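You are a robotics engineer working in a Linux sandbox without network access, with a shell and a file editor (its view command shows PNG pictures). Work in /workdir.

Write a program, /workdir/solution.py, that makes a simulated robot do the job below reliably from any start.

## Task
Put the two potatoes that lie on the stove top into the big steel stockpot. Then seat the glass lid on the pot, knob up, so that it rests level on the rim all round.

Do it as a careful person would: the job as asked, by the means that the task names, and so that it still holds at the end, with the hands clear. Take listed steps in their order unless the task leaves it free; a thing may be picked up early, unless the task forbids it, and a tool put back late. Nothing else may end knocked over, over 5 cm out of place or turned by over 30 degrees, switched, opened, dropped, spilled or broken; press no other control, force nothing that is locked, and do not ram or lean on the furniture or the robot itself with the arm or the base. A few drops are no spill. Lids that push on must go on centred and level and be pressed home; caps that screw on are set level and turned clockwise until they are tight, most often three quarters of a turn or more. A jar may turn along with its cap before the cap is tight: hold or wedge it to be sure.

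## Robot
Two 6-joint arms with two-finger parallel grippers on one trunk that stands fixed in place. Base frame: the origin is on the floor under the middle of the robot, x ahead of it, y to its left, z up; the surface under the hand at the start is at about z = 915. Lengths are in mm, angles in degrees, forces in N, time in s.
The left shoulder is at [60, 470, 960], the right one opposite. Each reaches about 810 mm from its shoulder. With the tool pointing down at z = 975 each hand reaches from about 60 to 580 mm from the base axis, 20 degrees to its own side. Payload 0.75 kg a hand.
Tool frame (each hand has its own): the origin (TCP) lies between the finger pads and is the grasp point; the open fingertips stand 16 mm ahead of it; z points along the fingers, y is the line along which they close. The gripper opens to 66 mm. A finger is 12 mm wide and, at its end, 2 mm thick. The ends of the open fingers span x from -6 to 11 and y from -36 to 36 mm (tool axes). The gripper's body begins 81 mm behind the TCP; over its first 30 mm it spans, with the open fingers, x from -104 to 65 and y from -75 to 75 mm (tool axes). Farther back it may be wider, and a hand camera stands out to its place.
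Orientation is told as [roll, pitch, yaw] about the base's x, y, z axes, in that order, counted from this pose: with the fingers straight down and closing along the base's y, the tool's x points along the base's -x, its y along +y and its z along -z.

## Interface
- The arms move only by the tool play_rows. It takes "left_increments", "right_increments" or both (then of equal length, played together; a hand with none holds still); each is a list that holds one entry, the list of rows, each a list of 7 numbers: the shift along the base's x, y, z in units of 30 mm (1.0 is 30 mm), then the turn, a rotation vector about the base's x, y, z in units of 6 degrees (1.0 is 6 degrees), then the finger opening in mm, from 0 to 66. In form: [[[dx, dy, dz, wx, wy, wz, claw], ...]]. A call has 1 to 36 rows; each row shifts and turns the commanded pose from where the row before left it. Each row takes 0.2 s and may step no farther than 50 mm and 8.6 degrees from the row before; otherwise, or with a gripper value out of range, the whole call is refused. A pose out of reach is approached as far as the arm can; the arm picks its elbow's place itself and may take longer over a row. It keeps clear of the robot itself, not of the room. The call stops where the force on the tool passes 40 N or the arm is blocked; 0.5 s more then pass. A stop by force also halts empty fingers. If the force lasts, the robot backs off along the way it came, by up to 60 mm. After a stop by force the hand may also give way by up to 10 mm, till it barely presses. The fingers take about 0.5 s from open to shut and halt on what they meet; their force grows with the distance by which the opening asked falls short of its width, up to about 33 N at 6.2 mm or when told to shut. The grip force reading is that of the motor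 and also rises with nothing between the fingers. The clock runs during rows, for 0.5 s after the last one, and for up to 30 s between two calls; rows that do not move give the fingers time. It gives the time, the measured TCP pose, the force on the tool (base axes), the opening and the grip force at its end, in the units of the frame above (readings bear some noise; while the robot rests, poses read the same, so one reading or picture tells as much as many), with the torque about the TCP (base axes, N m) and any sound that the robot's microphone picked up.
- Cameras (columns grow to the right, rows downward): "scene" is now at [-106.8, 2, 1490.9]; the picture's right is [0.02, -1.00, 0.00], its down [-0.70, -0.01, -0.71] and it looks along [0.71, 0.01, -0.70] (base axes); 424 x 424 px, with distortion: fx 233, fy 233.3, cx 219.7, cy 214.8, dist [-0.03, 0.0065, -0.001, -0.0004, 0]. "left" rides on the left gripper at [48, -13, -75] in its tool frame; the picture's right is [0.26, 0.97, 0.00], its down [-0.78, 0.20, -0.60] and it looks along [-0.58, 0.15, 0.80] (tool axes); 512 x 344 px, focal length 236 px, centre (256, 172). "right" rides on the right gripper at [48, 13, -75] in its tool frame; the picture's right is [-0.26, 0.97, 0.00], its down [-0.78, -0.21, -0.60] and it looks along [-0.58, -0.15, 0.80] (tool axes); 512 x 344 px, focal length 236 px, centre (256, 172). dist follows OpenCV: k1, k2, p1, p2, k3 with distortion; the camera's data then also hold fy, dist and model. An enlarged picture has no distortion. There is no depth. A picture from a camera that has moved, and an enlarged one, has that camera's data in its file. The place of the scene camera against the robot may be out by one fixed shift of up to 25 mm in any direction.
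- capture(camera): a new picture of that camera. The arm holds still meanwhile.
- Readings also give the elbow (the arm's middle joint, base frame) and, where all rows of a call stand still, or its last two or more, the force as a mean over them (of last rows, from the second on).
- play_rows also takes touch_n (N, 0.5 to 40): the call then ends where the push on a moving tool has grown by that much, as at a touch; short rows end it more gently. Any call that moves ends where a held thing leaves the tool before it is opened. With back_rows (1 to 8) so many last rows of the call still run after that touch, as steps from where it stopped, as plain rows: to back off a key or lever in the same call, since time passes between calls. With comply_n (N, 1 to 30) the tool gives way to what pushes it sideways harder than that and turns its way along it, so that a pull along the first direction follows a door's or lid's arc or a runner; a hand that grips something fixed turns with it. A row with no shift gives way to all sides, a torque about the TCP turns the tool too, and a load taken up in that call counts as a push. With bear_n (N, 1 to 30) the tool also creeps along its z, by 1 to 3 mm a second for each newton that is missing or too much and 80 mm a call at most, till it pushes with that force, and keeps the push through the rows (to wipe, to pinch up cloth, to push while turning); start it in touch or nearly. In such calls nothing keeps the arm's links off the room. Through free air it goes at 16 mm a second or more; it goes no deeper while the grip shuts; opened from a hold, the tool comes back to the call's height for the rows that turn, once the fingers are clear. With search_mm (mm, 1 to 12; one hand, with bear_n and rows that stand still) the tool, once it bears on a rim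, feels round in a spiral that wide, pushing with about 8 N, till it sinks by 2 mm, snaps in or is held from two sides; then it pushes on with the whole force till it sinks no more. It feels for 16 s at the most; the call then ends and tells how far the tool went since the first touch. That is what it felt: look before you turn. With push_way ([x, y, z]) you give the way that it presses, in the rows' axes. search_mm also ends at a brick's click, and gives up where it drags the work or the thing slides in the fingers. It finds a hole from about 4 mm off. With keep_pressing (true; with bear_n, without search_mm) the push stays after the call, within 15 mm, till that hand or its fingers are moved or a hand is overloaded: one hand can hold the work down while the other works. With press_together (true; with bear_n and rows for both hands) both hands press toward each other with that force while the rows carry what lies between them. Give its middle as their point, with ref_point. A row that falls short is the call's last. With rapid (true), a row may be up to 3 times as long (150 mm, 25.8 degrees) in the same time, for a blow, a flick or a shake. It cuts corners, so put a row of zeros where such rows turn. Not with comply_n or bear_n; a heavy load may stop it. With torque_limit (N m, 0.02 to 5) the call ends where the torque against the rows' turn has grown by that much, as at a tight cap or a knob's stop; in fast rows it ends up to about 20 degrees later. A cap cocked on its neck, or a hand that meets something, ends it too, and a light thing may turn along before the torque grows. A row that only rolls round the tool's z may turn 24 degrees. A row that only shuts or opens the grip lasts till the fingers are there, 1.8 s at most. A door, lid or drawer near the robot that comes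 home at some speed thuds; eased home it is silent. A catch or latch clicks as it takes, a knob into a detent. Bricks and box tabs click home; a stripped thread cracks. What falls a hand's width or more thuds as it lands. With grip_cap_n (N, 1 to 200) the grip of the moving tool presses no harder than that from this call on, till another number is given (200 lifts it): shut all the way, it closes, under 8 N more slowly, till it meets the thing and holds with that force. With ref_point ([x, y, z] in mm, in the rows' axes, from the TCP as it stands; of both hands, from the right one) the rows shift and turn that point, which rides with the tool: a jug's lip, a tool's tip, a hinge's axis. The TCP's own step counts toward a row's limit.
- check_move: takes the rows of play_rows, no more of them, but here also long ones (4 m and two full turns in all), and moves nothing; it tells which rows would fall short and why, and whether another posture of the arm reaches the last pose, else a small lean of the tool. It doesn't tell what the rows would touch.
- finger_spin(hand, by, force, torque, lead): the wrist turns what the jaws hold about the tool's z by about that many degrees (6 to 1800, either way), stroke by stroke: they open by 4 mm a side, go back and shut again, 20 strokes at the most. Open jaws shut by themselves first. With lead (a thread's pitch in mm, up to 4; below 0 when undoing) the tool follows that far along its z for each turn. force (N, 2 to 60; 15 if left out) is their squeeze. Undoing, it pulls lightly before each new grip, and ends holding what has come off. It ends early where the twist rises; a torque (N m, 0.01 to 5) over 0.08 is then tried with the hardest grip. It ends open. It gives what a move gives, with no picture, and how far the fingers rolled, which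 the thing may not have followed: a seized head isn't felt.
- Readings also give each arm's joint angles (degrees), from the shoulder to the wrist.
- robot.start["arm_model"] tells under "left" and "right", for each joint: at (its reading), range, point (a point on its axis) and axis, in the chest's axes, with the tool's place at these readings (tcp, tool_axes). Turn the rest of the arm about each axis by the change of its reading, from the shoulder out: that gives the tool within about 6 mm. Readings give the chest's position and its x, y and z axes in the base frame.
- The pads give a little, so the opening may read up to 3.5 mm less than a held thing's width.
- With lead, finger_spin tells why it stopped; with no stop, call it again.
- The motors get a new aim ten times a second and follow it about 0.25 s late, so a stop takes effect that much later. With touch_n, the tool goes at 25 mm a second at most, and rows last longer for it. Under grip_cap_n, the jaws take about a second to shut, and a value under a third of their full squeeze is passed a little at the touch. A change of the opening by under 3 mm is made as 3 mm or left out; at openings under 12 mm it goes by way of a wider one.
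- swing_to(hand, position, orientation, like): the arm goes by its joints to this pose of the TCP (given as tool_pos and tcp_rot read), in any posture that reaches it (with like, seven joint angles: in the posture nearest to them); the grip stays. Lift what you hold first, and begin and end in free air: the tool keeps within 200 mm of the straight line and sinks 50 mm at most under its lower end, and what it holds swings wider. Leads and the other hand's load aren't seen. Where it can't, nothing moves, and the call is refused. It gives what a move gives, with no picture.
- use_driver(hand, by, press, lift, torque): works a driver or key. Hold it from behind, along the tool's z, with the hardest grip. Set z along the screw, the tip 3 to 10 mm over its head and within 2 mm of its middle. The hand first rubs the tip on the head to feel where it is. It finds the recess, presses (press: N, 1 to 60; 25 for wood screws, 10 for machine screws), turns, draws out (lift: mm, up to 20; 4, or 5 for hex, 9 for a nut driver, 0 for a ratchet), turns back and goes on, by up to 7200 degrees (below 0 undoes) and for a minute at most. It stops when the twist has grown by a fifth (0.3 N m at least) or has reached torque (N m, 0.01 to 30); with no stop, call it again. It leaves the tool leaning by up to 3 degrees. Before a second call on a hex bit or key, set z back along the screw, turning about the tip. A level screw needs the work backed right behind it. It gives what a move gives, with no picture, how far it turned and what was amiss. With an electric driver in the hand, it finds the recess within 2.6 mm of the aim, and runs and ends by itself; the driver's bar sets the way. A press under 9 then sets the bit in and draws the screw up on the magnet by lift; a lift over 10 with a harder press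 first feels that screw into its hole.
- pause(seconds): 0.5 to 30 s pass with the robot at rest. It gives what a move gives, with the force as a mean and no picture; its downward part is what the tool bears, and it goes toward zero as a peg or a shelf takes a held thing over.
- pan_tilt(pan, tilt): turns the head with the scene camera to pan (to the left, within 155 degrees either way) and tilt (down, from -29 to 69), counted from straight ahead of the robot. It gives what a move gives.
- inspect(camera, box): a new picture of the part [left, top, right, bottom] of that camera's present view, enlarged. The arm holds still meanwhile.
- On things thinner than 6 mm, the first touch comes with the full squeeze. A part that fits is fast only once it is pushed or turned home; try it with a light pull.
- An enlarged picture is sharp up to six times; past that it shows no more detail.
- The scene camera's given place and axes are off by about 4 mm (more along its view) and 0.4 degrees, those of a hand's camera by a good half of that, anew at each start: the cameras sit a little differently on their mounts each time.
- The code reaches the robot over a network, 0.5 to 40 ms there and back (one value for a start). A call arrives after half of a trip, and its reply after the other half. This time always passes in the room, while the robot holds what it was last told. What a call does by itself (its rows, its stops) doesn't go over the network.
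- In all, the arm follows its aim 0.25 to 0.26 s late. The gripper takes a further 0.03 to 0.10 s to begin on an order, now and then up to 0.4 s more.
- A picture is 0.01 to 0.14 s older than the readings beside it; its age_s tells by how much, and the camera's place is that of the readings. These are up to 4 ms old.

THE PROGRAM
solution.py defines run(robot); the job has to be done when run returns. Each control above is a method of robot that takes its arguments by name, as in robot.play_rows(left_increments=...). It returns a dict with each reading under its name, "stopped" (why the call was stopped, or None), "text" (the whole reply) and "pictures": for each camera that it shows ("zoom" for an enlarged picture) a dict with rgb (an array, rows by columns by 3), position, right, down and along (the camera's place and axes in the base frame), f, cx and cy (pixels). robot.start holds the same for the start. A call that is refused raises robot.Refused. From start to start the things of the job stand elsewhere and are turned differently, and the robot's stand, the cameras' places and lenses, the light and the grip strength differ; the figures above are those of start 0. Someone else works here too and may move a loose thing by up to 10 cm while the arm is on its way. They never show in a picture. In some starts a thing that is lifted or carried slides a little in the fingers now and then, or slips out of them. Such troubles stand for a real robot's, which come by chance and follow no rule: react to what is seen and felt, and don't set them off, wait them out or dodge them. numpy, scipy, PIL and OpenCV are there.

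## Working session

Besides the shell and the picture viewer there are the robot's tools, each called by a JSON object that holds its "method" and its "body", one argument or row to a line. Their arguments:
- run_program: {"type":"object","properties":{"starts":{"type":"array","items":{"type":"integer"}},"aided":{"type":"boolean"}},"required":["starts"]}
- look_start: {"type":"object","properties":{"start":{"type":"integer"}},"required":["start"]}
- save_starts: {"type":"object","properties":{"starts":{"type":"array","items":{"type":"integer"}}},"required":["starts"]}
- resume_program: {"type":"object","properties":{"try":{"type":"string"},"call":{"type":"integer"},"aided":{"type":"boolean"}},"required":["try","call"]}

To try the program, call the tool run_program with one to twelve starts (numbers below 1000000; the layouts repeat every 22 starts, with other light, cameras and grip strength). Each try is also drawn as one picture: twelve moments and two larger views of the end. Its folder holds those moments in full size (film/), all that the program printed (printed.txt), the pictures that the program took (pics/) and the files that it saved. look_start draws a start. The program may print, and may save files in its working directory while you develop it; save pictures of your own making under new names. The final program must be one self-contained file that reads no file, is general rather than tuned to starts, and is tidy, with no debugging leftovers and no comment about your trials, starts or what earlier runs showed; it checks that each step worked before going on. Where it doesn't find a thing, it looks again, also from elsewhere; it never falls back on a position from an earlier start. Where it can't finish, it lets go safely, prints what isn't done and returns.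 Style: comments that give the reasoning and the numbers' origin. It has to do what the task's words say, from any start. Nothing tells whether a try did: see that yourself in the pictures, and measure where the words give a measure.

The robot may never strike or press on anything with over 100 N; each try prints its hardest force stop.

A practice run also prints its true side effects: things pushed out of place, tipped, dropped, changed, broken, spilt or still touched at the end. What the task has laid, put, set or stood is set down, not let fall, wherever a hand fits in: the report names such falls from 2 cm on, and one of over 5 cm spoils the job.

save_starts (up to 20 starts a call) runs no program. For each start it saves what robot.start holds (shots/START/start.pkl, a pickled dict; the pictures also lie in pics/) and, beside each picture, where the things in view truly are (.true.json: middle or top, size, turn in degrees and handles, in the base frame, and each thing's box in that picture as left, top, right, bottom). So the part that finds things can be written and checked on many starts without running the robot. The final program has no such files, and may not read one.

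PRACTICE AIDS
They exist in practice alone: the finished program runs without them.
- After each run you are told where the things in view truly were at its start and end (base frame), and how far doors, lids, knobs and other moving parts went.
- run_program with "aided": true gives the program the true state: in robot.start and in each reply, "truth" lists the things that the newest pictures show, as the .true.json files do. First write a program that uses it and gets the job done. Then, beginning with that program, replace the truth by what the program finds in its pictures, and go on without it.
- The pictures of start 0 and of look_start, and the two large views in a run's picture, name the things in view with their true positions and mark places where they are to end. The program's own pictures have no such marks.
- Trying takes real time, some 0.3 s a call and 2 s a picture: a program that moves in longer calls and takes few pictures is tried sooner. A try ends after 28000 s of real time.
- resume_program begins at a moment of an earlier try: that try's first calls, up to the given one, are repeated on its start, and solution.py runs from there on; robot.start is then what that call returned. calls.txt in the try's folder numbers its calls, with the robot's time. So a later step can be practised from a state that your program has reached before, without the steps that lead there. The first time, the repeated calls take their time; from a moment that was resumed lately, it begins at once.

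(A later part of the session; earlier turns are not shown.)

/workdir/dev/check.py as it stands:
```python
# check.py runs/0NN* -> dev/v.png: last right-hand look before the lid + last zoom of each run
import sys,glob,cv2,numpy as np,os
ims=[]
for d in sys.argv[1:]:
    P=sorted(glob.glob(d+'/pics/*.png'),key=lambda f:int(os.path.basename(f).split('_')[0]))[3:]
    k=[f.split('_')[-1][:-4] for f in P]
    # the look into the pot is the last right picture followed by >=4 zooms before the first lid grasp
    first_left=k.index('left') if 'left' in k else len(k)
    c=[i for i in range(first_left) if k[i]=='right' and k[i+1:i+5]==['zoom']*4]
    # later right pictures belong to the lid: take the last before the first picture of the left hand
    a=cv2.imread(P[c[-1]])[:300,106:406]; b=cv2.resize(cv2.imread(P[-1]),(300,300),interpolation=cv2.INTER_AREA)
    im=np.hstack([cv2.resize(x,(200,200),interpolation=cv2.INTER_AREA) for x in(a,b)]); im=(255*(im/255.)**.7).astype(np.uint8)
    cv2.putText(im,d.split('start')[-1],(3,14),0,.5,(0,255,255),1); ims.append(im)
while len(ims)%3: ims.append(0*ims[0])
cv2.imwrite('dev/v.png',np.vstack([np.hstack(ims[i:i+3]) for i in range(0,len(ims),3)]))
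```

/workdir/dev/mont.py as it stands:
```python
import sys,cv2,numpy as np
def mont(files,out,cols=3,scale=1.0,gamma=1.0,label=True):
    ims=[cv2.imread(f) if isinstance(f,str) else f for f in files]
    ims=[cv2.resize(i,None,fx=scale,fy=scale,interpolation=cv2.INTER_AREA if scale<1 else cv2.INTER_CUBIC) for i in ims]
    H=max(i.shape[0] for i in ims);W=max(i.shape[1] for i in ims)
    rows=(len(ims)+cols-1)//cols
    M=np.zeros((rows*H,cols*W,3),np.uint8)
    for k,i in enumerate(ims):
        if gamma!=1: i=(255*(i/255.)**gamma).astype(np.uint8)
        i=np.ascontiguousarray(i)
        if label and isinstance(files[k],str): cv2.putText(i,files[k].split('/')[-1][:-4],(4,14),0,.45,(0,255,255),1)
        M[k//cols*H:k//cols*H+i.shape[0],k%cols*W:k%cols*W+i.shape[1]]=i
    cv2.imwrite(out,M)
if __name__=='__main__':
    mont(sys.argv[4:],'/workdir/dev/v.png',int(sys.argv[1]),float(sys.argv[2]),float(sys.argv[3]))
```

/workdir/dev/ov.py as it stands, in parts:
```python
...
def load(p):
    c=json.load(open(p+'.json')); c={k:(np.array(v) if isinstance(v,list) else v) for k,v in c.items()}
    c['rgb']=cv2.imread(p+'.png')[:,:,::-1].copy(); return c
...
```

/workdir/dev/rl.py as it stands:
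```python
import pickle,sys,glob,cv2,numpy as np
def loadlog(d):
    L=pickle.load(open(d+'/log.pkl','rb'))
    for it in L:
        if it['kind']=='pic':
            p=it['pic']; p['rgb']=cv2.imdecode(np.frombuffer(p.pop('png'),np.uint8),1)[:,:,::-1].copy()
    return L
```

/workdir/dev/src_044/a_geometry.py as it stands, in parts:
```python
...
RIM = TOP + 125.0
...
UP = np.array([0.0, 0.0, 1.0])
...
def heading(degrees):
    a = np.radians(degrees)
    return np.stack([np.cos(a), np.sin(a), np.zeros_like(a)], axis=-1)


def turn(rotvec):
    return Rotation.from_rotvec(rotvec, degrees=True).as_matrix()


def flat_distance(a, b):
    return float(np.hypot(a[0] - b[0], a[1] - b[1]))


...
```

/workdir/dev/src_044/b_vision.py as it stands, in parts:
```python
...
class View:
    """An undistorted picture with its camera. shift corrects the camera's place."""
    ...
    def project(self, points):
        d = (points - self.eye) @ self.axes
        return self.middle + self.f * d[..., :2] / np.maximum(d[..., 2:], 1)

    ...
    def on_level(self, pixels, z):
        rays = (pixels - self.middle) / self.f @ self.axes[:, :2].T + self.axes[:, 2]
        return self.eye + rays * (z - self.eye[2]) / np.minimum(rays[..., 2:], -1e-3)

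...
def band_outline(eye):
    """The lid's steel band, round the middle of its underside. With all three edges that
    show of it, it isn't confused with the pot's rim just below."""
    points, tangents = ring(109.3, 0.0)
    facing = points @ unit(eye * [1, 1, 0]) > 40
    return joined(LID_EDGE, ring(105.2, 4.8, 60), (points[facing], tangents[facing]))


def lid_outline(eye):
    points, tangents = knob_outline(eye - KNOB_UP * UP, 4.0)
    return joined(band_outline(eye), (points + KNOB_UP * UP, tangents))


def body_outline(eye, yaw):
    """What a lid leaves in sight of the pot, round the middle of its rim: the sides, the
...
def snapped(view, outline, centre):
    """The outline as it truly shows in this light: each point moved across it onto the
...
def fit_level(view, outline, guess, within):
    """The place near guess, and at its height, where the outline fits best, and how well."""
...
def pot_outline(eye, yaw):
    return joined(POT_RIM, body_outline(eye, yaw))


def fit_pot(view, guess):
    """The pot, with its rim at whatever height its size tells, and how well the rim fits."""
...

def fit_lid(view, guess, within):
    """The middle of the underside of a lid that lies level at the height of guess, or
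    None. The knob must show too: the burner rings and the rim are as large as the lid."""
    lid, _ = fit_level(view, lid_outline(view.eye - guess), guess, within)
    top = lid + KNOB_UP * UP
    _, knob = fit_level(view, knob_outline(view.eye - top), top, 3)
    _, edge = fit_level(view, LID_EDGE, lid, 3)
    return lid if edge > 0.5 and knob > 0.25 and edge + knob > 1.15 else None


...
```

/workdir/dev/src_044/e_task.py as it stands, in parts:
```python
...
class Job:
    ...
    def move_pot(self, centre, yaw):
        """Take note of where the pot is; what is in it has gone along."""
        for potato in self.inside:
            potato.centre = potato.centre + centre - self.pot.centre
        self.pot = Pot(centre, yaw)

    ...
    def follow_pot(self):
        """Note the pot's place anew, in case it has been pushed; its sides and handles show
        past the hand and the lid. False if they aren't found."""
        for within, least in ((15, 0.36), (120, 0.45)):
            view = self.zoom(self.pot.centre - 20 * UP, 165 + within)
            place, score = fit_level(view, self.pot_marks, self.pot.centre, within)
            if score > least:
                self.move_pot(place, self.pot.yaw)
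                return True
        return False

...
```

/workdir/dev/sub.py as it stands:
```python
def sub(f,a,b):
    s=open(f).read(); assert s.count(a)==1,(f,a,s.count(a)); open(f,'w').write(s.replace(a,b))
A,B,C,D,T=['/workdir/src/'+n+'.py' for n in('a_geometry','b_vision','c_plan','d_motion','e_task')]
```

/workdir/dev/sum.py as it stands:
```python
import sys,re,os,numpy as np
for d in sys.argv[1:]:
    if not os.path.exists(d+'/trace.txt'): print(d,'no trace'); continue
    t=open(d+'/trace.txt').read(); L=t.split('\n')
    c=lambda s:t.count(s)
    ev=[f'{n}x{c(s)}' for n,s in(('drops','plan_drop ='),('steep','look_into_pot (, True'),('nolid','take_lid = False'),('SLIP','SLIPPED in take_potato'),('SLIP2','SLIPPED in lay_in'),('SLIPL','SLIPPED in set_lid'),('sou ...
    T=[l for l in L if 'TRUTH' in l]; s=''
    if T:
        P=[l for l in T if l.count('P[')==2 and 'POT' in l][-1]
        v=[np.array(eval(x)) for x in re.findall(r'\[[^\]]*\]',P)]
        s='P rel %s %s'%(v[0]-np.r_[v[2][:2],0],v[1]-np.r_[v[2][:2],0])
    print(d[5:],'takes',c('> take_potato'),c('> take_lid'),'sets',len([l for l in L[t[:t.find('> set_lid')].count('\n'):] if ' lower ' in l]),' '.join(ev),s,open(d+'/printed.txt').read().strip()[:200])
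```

```bash
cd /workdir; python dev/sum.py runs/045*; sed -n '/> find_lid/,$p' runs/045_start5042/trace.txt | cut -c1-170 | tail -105
```

```text
045_start5042 takes 2 4 sets 3 dropsx2 SLIPLx2 stopx3 P rel [ 59  -7 944] [-10  39 940] 
045_start7000 takes 2 2 sets 3 dropsx2 P rel [ 56 -19 945] [-13  47 941] 
045_start7016 takes 2 1 sets 2 dropsx2 P rel [ 58  -1 944] [-15  52 941] 
045_start7022 takes 2 2 sets 3 dropsx2 P rel [ 57 -18 946] [ -7  37 941] 
 126  143.2  SLIPPED in reach
 126  143.2  SLIPPED in set_lid
 127  144.6 release = None
 129  146.3 reach l [ 413.5  169.2 1130.    49.3   -0.3    0.3] -> None off [-1.   0.9  7.7] op 65.9
 130  150.8 reach l [ 250.  430. 1170.    0.    0.    0.] -> None off [ 5.3  1.9 -3.9] op 65.9
 130  150.8 > find_lid ()
 131  150.8      TRUTH P[430, -137, 944] P[361, -91, 940] POT[371, -130, 978] LID[437, 187, 943]t1
 131  150.8  fit_level = ([ 270.1 -156.8 1040. ], 0.24)
 131  150.8  fit_level = ([ 264.9 -157.8 1083. ], 0.36)
 131  150.8  fit_level = ([ 272.6 -159.2 1040. ], 0.27)
 131  150.8  fit_lid = None
 133  150.8  fit_level = ([437.4 192.5 915. ], 0.49)
 133  150.8  fit_level = ([437.6 192.2 958. ], 0.74)
 133  150.8  fit_level = ([436.1 191.4 915. ], 0.68)
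 133  150.8  fit_lid = [437.4 192.5 915. ]
 133  150.8 find_lid = [437.4 192.5 915. ]
 133  150.8 > find_pot ()
 135  150.8  fit_pot = (Pot([ 368.3 -126.2 1039.9] 90), 0.78)
 135  150.8  fit_level = ([ 368.  -126.2 1040. ], 0.69)
 135  150.8 plan_lid = (left, 48.00, 26.00)
 135  150.8 > take_lid (, left, [437.4 192.5 915. ], 48.00)
 136  155.9  reach l [ 385.3  230.8 1110.    48.     0.     0. ] -> None off [-3.2  0.7 -1. ] op 65.9
 137  158.0  reach l [ 385.3  230.8 1016.2   48.     0.     0. ] -> None off [-1.4 -1.3  0.1] op 65.9
 138  158.0  fit_level = ([436.1 191.4 915. ], 0.63)
 139  158.0  fit_knob = ([433.8 192.5 948.2], 1.05)
 140  159.7  reach l [408.8 211.1 976.3  48.   -0.   -0. ] -> None off [-0.7  0.3  1.1] op 65.9
 141  159.7  fit_knob = ([434.1 190.3 950.3], 1.06)
 142  161.2  reach l [433.  191.2 951.6  48.   -0.   -0. ] -> None off [ 0.9  0.5 -0.7] op 65.9
 143  161.2  fit_knob = ([434.2 189.8 952.8], 0.92)
 145  162.7  reach l [433.  190.7 954.1  48.   -0.   -0. ] -> None off [-1.4 -0.2  1.3] op 65.9
 146  162.7  fit_knob = ([435.3 190.  952.4], 0.92)
 147  164.1  grip True 40.6
 147  164.1  align (, [-0.7 -1.4 37.4])= None
 147  164.1 take_lid = True
 147  164.1 > set_lid (, left, 48.00, 915.00)
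 149  166.0  reach l [431.2 190.2 974.6  48.    0.    0. ] -> None off [-0.2  1.1 -0.7] op 40.6
 150  166.7  reach l [431.2 190.2 974.6  48.    0.    0. ] -> None off [-0.3 -2.   1.8] op 40.6
 151  169.1  reach l [ 430.9  188.2 1109.6   48.     0.     0. ] -> None off [-2.   0.7  1.8] op 40.6
 154  175.2  reach l [ 354.5 -102.7 1109.6   48.     0.     0. ] -> None off [-1.   0.4 -2. ] op 40.6
 154  175.2  > follow_pot ()
 155  175.2       TRUTH P[430, -137, 944] P[361, -91, 940] POT[371, -130, 978] LID[354, -113, 1096]t5
 155  175.2   fit_level = ([ 367.1 -127.6 1040. ], 0.71)
 155  175.2  follow_pot = True
 158  177.9  reach l [ 354.5 -102.7 1088.6   48.     0.     0. ] -> None off [ 0.9  0.7 -1.7] op 40.6
 163  182.7  lower l [ 354.5 -102.7 1070.6   48.     0.     0. ] -> True off [ 0.7 -0.6  8.4] op 41.0
 164  182.7      TRUTH P[430, -137, 944] P[361, -91, 940] POT[371, -130, 978] LID[355, -115, 1065]
 164  182.7  fit_level = ([ 351.  -112.7 1040. ], 0.54)
 165  183.9  release = None
 168  187.9  reach l [ 331.7  -56.7 1126.1   48.    -0.     0. ] -> None off [-1.2 -0.7  3.6] op 65.9
 169  193.5 reach l [ 250.  430. 1170.    0.    0.    0.] -> None off [ 2.5 -2.9 -3.5] op 65.9
 169  193.5 > find_lid ()
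 170  193.5  fit_level = ([ 350.9 -112.5 1040. ], 0.66)
 170  193.5  fit_level = ([ 350.4 -112.3 1083. ], 0.95)
 170  193.5  fit_level = ([ 349.6 -112.2 1040. ], 0.77)
 170  193.5  fit_lid = [ 350.9 -112.5 1040. ]
 171  193.5  fit_level = ([ 350.9 -112.4 1040. ], 0.72)
 171  193.5 find_lid = [ 350.9 -112.4 1040. ]
 171  193.5 > follow_pot ()
 172  193.5  fit_level = ([ 367.3 -127.6 1040. ], 0.69)
 172  193.5 follow_pot = True
 172  193.5 plan_lid = (right, 24.00, 0.00)
 172  193.5 > take_lid (, right, [ 350.9 -112.4 1040. ], 24.00)
 173  197.2  reach r [ 328.6 -139.8 1162.5   24.     0.    -0. ] -> None off [ 2.8 -0.1  0.6] op 65.9
 174  197.9  reach r [ 328.6 -139.8 1162.5   24.     0.    -0. ] -> None off [ 0.4  0.1 -0.2] op 65.9
 175  197.9  fit_level = ([ 350.2 -112.  1040. ], 0.65)
 176  197.9  fit_knob = ([ 356.6 -111.9 1081.1], 1.05)
 180  201.8  reach r [ 345.7 -125.1 1119.5   24.     0.     0. ] -> None off [ 1.3 -2.6  2.1] op 65.9
 181  201.8  fit_knob = ([ 356.  -111.6 1081.1], 1.04)
 182  203.2  reach r [ 355.4 -112.2 1082.9   24.    -0.     0. ] -> None off [-0.7 -0.9 -0.9] op 65.9
 183  203.2  fit_knob = ([ 355.2 -111.1 1081.9], 0.91)
 184  204.7  grip True 38.4
 184  204.7  align (, [ 5.   0.9 41.9])= None
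 184  204.7 take_lid = True
 184  204.7 > set_lid (, right, 24.00, 1040.00)
 185  205.6  reach r [ 354.9 -113.  1111.7   24.     0.     0. ] -> None off [-1.   0.7 -7.2] op 38.4
 186  206.5  reach r [ 372.3 -126.8 1111.7   24.     0.     0. ] -> None off [-0.4  0.8  1.2] op 38.4
 186  206.5  > follow_pot ()
 187  206.5       TRUTH P[430, -137, 944] P[361, -91, 940] POT[371, -130, 978] LID[371, -127, 1096]t1
 187  206.5   fit_level = ([ 372.2 -126.6 1040. ], 0.76)
 187  206.5  follow_pot = True
 189  208.4  reach r [ 372.3 -126.8 1090.7   24.     0.     0. ] -> None off [0.7 0.6 0.3] op 38.4
 192  211.4  lower r [ 372.3 -126.8 1072.7   24.     0.     0. ] -> True off [0.9 1.2 8.9] op 38.4
 193  211.4      TRUTH P[430, -137, 944] P[361, -91, 940] POT[371, -130, 978] LID[373, -127, 1065]
 193  211.4  fit_level = ([ 374.3 -123.7 1040. ], 0.53)
 194  212.4  > follow_pot ()
 195  212.4       TRUTH P[430, -137, 944] P[361, -91, 940] POT[371, -130, 978] LID[372, -128, 1071]t2
 195  212.4   fit_level = ([ 372.2 -126.6 1040. ], 0.79)
 195  212.4  follow_pot = True
 198  214.8  reach r [ 371.1 -128.5 1090.6   24.     0.     0. ] -> None off [-1.1 -0.8  0.4] op 38.4
 201  217.8  lower r [ 371.1 -128.5 1072.6   24.     0.     0. ] -> True off [1.3 0.8 8.8] op 38.4
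 202  217.8      TRUTH P[430, -137, 944] P[361, -91, 940] POT[371, -130, 978] LID[372, -129, 1065]
 202  217.8  fit_level = ([ 373.4 -125.9 1040. ], 0.53)
 203  219.4  release = None
 205  222.2  reach r [ 353.3 -148.6 1145.4   24.     0.     0. ] -> None off [-0.9 -1.9 -1.4] op 65.9
 206  225.4 reach r [ 250. -400. 1170.    0.    0.    0.] -> None off [ 1.2 -0.8 -2.9] op 65.9
 206  225.4 > find_lid ()
 207  225.4  fit_level = ([ 372.9 -125.9 1040. ], 0.64)
 207  225.4  fit_level = ([ 372.6 -125.7 1083. ], 0.89)
 207  225.4  fit_level = ([ 371.8 -125.5 1040. ], 0.73)
 207  225.4  fit_lid = [ 372.9 -125.9 1040. ]
 208  225.4  fit_level = ([ 373.1 -125.8 1040. ], 0.69)
 208  225.4 find_lid = [ 373.1 -125.8 1040. ]
 208  225.4 > follow_pot ()
 209  225.4  fit_level = ([ 372.3 -126.8 1040. ], 0.78)
 209  225.4 follow_pot = True
```

```bash
cd /workdir; python dev/mont.py 4 0.7 0.7 $(for n in 150 160 169 178 184 198 205 211; do echo runs/044_start5042/pics/${n}_zoom.png; done)
```

```text
(no output)
```

View /workdir/dev/v.png

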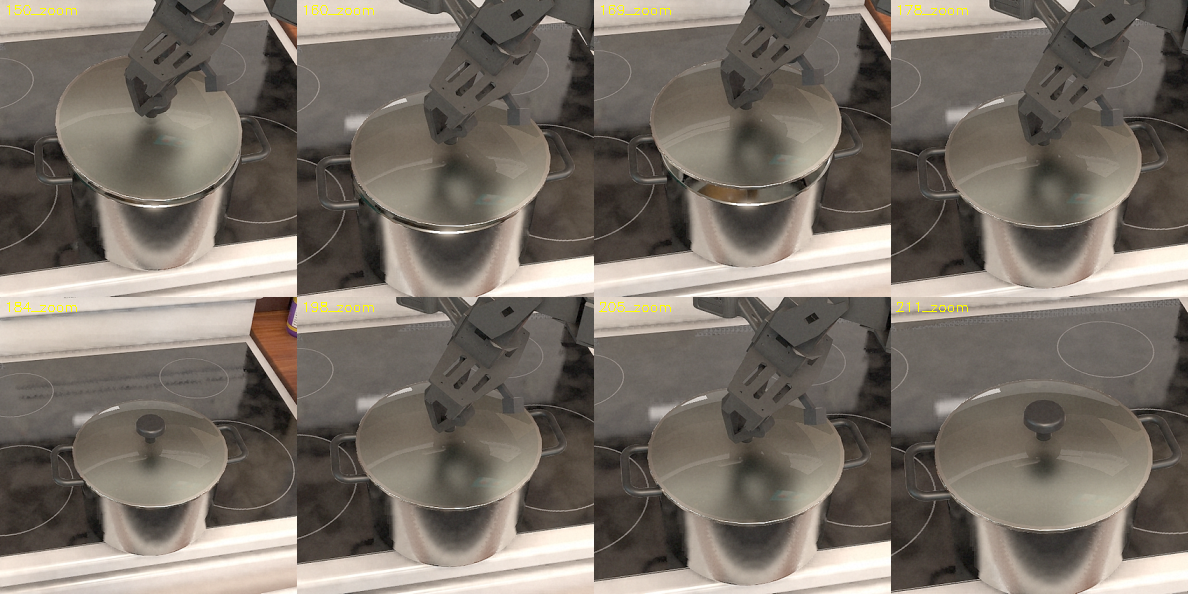

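```bash
cd /workdir; cat > dev/replay5042.py <<'E'
import json,glob,os,sys
for f in 'a_geometry b_vision c_plan'.split(): exec(open(f'src/{f}.py').read())
np.set_printoptions(precision=1,suppress=True)
d='runs/044_start5042/pics/%03d_zoom'
def V(n,shift=0.):
    j=json.load(open(d%n+'.json')); j['rgb']=cv2.imread(d%n+'.png')[:,:,::-1]; return View(j,shift)
p,s=fit_pot(V(4),np.array([371.,-130,1040])); sh=(RIM-p.centre[2])*UP; print(p,s)
marks=None;c=None
for n in (4,31,53,75,97,117,134,150,162,163,164,169,170,171,186,198,199,212):
    v=V(n,sh)
    if n in(4,53,97):
        p,s=fit_pot(v,np.array([371.,-130,1040])); g=v.on_level(v.project(p.centre),RIM)
        c,_=fit_level(v,pot_outline(v.eye-g,p.yaw),g,6); marks=snapped(v,body_outline(v.eye-c,p.yaw),c); print(n,'find',p.centre,c,p.yaw,round(s,2),len(marks[0]))
    else:
        c,s=fit_level(v,marks,c,15); print(n,'follow',c,round(s,2))
for n in (133,160,178,185,205,211):
    v=V(n,sh); g=c.copy(); o=band_outline(v.eye-g) if n in(160,178,205) else lid_outline(v.eye-g)
    print(n,'lid',fit_level(v,o,g,35))
E
python dev/replay5042.py
```

```text
Pot(centre=array([ 363.7, -113.8, 1048.2]), yaw=np.float64(90.0)) 0.7869593781620828
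4 find [ 363.7 -113.9 1040.1] [ 363.8 -113.8 1040. ] 90.0 0.79 110
31 follow [ 363.7 -113.8 1040. ] 0.87
53 find [ 363.6 -113.9 1040.3] [ 363.9 -113.9 1040. ] 90.0 0.78 110
75 follow [ 363.8 -113.9 1040. ] 0.87
97 find [ 363.5 -113.8 1040.5] [ 363.9 -113.9 1040. ] 90.0 0.79 110
117 follow [ 363.8 -113.7 1040. ] 0.72
134 follow [ 363.9 -113.7 1040. ] 0.69
150 follow [ 363.8 -113.7 1040. ] 0.75
162 follow [ 350.1 -108.9 1040. ] 0.58
163 follow [ 354.1 -109.  1040. ] 0.56
164 follow [ 350.1 -109.  1040. ] 0.54
169 follow [ 353.5 -109.  1040. ] 0.56
170 follow [ 350. -109. 1040.] 0.54
171 follow [ 352.8 -108.9 1040. ] 0.53
186 follow [ 354.4 -108.9 1040. ] 0.55
198 follow [ 350. -109. 1040.] 0.54
199 follow [ 350.6 -109.  1040. ] 0.55
212 follow [ 350.2 -109.2 1040. ] 0.55
133 lid (array([ 347.8,  -96.4, 1040. ]), 0.7043136567001977)
160 lid (array([ 361.6, -115.2, 1040. ]), 0.5282714524895834)
178 lid (array([ 348.1, -108.1, 1040. ]), 0.5588484382421719)
185 lid (array([ 348. , -108.2, 1040. ]), 0.6979281457270486)
205 lid (array([ 348.3, -107.8, 1040. ]), 0.531612820732855)
211 lid (array([ 348. , -107.8, 1040. ]), 0.6909381983969939)
```

```bash
cd /workdir; python - <<'E'
exec(open('dev/sub.py').read())
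sub(B,'''def fit_lid(view, guess, within):''','''def turned(outline, degrees):
    return tuple(part @ turn(degrees * UP).T for part in outline)


def fit_pushed(view, outline, guess, within):
    """As fit_level, for a thing that may also have turned a little: (place, turn, score).
    Turned by one degree, each of the pot's handles would fit 2.4 mm from its true place."""
    place, _ = fit_level(view, outline, guess, within)
    fits = [(*fit_level(view, turned(outline, twist), place, 12), twist) for twist in np.arange(-8, 8.1, 0.5)]
    place, score, twist = max(fits, key=lambda fit: fit[1] - 0.005 * abs(fit[2]))
    return place, twist, score


def fit_lid(view, guess, within):''')
E
cat > dev/ev_follow.py <<'E'
import sys,glob,time
from multiprocessing import Pool
exec(open('dev/rl.py').read())
for f in 'a_geometry b_vision c_plan'.split(): exec(open(f'src/{f}.py').read())
np.set_printoptions(precision=1,suppress=True,linewidth=200)
def one(d):
    L=[it for it in loadlog(d) if it['kind']=='pic' and it['zoom'] and it['tag'] in('find_pot','follow_pot')]
    out=[];marks=None;sh=None
    for it in L:
        t=[x for x in it['truth'] if x['name']=='stockpot']
        if not t: continue
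        tc=np.r_[t[0]['centre'][:2],RIM]; ty=t[0].get('turn',t[0].get('yaw',0))
        if it['tag']=='find_pot':
            if sh is None:
                p,s=fit_pot(View(it['pic']),tc); sh=(RIM-p.centre[2])*UP
            v=View(it['pic'],sh); p,s=fit_pot(v,tc)
            if s<.45: continue
            g=v.on_level(v.project(p.centre),RIM); c,_=fit_level(v,pot_outline(v.eye-g,p.yaw),g,6)
            marks=snapped(v,body_outline(v.eye-c,p.yaw),c); off=c-tc; y0=ty; c1=c2=c
        elif marks is not None:
            v=View(it['pic'],sh); c1,s1=fit_level(v,marks,c1,15); t0=time.process_time(); c2,tw,s2=fit_pushed(v,marks,c2,15)
            out.append((d,flat_distance(c1-off,tc),flat_distance(c2-off,tc),s1,s2,tw,ty-y0,time.process_time()-t0))
    return out
if __name__=='__main__':
    with Pool(2) as P: R=[x for r in P.map(one,sys.argv[1:]) for x in r]
    a=np.array([r[1:] for r in R]); print(len(a))
    for n,k in(('old',0),('new',1),('s old',2),('s new',3),('time',6)): print(n,np.percentile(a[:,k],[0,50,90,99,100]).round(2).tolist())
    print('twist err',np.percentile(abs(a[:,4]-a[:,5]),[50,90,100]))
    for r in R:
        if max(r[1:3])>1.9 or abs(r[6])>0: print(r[0],np.round(r[1:7],2).tolist())
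E
python - <<'E'
exec(open('/workdir/dev/rl.py').read())
L=loadlog('/workdir/runs/045_start5042'); print([it for it in L if it['kind']=='pic' and it['truth']][5]['truth'][:2])
E
sed -i "s/c,s=fit_level(v,marks,c,15); print(n,'follow',c,round(s,2))/c,tw,s=fit_pushed(v,marks,c,15); print(n,'follow',c,tw,round(s,2))/" dev/replay5042.py; python dev/replay5042.py | sed -n 2,19p
```

```text
[{'name': 'potato', 'centre': [538.0, -393.0, 936.0], 'size': [87.0, 56.0, 49.0], 'yaw': -122.0, 'tilt': 17, 'foot_top_z': [900.0, 971.0]}, {'name': 'stockpot', 'centre': [371.0, -130.0, 978.0], 'size': [290.0, 210.0, 125.0], 'yaw': 90.0, 'tilt': 0, 'foot_top_z': [915.0, 1040.0], 'handles': [[371.0, 7.0, 1028.0], [371.0, -267.0, 1028.0]]}]
4 find [ 363.7 -113.9 1040.1] [ 363.8 -113.8 1040. ] 90.0 0.79 110
31 follow [ 363.7 -113.8 1040. ] 0.0 0.87
53 find [ 363.6 -113.9 1040.3] [ 363.9 -113.9 1040. ] 90.0 0.78 110
75 follow [ 363.8 -113.9 1040. ] 0.0 0.87
97 find [ 363.5 -113.8 1040.5] [ 363.9 -113.9 1040. ] 90.0 0.79 110
117 follow [ 363.8 -113.7 1040. ] 0.0 0.72
134 follow [ 363.9 -113.7 1040. ] 0.0 0.69
150 follow [ 363.8 -113.7 1040. ] 0.0 0.75
162 follow [ 352.1 -109.  1040. ] 1.5 0.69
163 follow [ 352.1 -109.  1040. ] 1.5 0.71
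164 follow [ 352.1 -109.  1040. ] 1.5 0.7
169 follow [ 352.3 -109.2 1040. ] 1.5 0.68
170 follow [ 352.1 -109.  1040. ] 1.5 0.68
171 follow [ 352.1 -109.2 1040. ] 1.5 0.67
186 follow [ 352.3 -109.  1040. ] 1.5 0.68
198 follow [ 352.3 -109.  1040. ] 1.5 0.68
199 follow [ 352.3 -109.  1040. ] 1.5 0.69
212 follow [ 352.3 -109.  1040. ] 1.5 0.7
```

```bash
cd /workdir; timeout 560 python dev/ev_follow.py runs/017* runs/021* runs/042* runs/045* 2>&1 | tail -40
```

```text
266
old [0.0, 0.16, 0.35, 0.7, 0.88]
new [0.0, 0.16, 0.35, 0.82, 0.89]
s old [0.56, 0.8, 0.91, 0.97, 0.98]
s new [0.57, 0.8, 0.91, 0.97, 0.98]
time [0.09, 0.1, 0.12, 0.12, 0.13]
twist err [0.  0.  0.5]
```

```bash
cd /workdir; python - <<'E'
exec(open('dev/sub.py').read())
sub(T,'''            place, score = fit_level(view, self.pot_marks, self.pot.centre, within)
            if score > least:
                self.move_pot(place, self.pot.yaw)
                return True
''','''            place, twist, score = fit_pushed(view, self.pot_marks, self.pot.centre, within)
            if score > least:
                self.move_pot(place, self.pot.yaw + twist)
                self.pot_marks = turned(self.pot_marks, twist)
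                return True
''')
E
cat > dev/ev_false.py <<'E'
# false-positive scores of fit_pushed when the pot is not where it is sought
import sys
exec(open('dev/ev_follow.py').read().split("def one")[0])
def one(d):
    L=[it for it in loadlog(d) if it['kind']=='pic' and it['zoom'] and it['tag'] in('find_pot','follow_pot')]
    out=[];marks=None;sh=None;rng=np.random.default_rng(1)
    for it in L:
        t=[x for x in it['truth'] if x['name']=='stockpot']
        if not t: continue
        tc=np.r_[t[0]['centre'][:2],RIM]
        if it['tag']=='find_pot':
            if sh is None:
                p,s=fit_pot(View(it['pic']),tc); sh=(RIM-p.centre[2])*UP
            v=View(it['pic'],sh); p,s=fit_pot(v,tc)
            if s<.45: continue
            g=v.on_level(v.project(p.centre),RIM); c,_=fit_level(v,pot_outline(v.eye-g,p.yaw),g,6)
            marks=snapped(v,body_outline(v.eye-c,p.yaw),c)
        elif marks is not None:
            v=View(it['pic'],sh)
            for _ in range(2):
                g=c+rng.uniform(20,70)*heading(rng.uniform(0,360))
                c1,s1=fit_level(v,marks,g,15); c2,tw,s2=fit_pushed(v,marks,g,15)
                out.append((flat_distance(c1,c),s1,flat_distance(c2,c),s2,tw))
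    return out
if __name__=='__main__':
    with Pool(2) as P: a=np.array([x for r in P.map(one,sys.argv[1:]) for x in r])
    for n,k in(('old',0),('new',2)):
        w=a[:,k]>6; print(n,w.sum(),'of',len(a),'wrong; scores',np.percentile(a[w,k+1],[50,90,99,100]).round(2).tolist(),'accepted',(a[w,k+1]>.36).sum())
    print(a[(a[:,2]>6)&(a[:,3]>.36)].round(2).tolist())
E
timeout 500 python dev/ev_false.py runs/042* runs/045* runs/021*
```

```text
old 301 of 360 wrong; scores [0.18, 0.31, 0.39, 0.5] accepted 11
new 210 of 360 wrong; scores [0.21, 0.33, 0.4, 0.51] accepted 8
[[50.14, 0.33, 50.16, 0.4, 3.5], [31.63, 0.11, 8.55, 0.51, 4.5], [49.57, 0.3, 50.32, 0.38, 3.0], [55.54, 0.34, 54.2, 0.37, 3.5], [22.57, 0.19, 7.14, 0.38, 0.0], [35.36, 0.11, 13.08, 0.39, -6.5], [30.13, 0.27, 28.31, 0.37, -4.0], [28.82, 0.17, 6.5, 0.47, 3.5]]
```

```bash
cd /workdir; python - <<'E'
exec(open('dev/sub.py').read())
sub(T,'''        for within, least in ((15, 0.36), (120, 0.45)):
''','''        # Close by, only a good fit will do: a better one may lie farther off.
        for within, least in ((15, 0.53), (120, 0.38)):
''')
E
dev/build.sh dev; python -c "print([(s,s%22) for s in range(7101,7113)])"; grep -n "def follow_pot" -A14 src/e_task.py
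```

```text
1488 solution.py
[(7101, 17), (7102, 18), (7103, 19), (7104, 20), (7105, 21), (7106, 0), (7107, 1), (7108, 2), (7109, 3), (7110, 4), (7111, 5), (7112, 6)]
102:    def follow_pot(self):
103-        """Note the pot's place anew, in case it has been pushed; its sides and handles show
104-        past the hand and the lid. False if they aren't found."""
105-        # Close by, only a good fit will do: a better one may lie farther off.
106-        for within, least in ((15, 0.53), (120, 0.38)):
107-            view = self.zoom(self.pot.centre - 20 * UP, 165 + within)
108-            place, twist, score = fit_pushed(view, self.pot_marks, self.pot.centre, within)
109-            if score > least:
110-                self.move_pot(place, self.pot.yaw + twist)
111-                self.pot_marks = turned(self.pot_marks, twist)
112-                return True
113-        return False
114-
115-    def on_stove(self, view, least):
116-        """The potatoes that the view shows outside the pot. What a hand has failed to see
```

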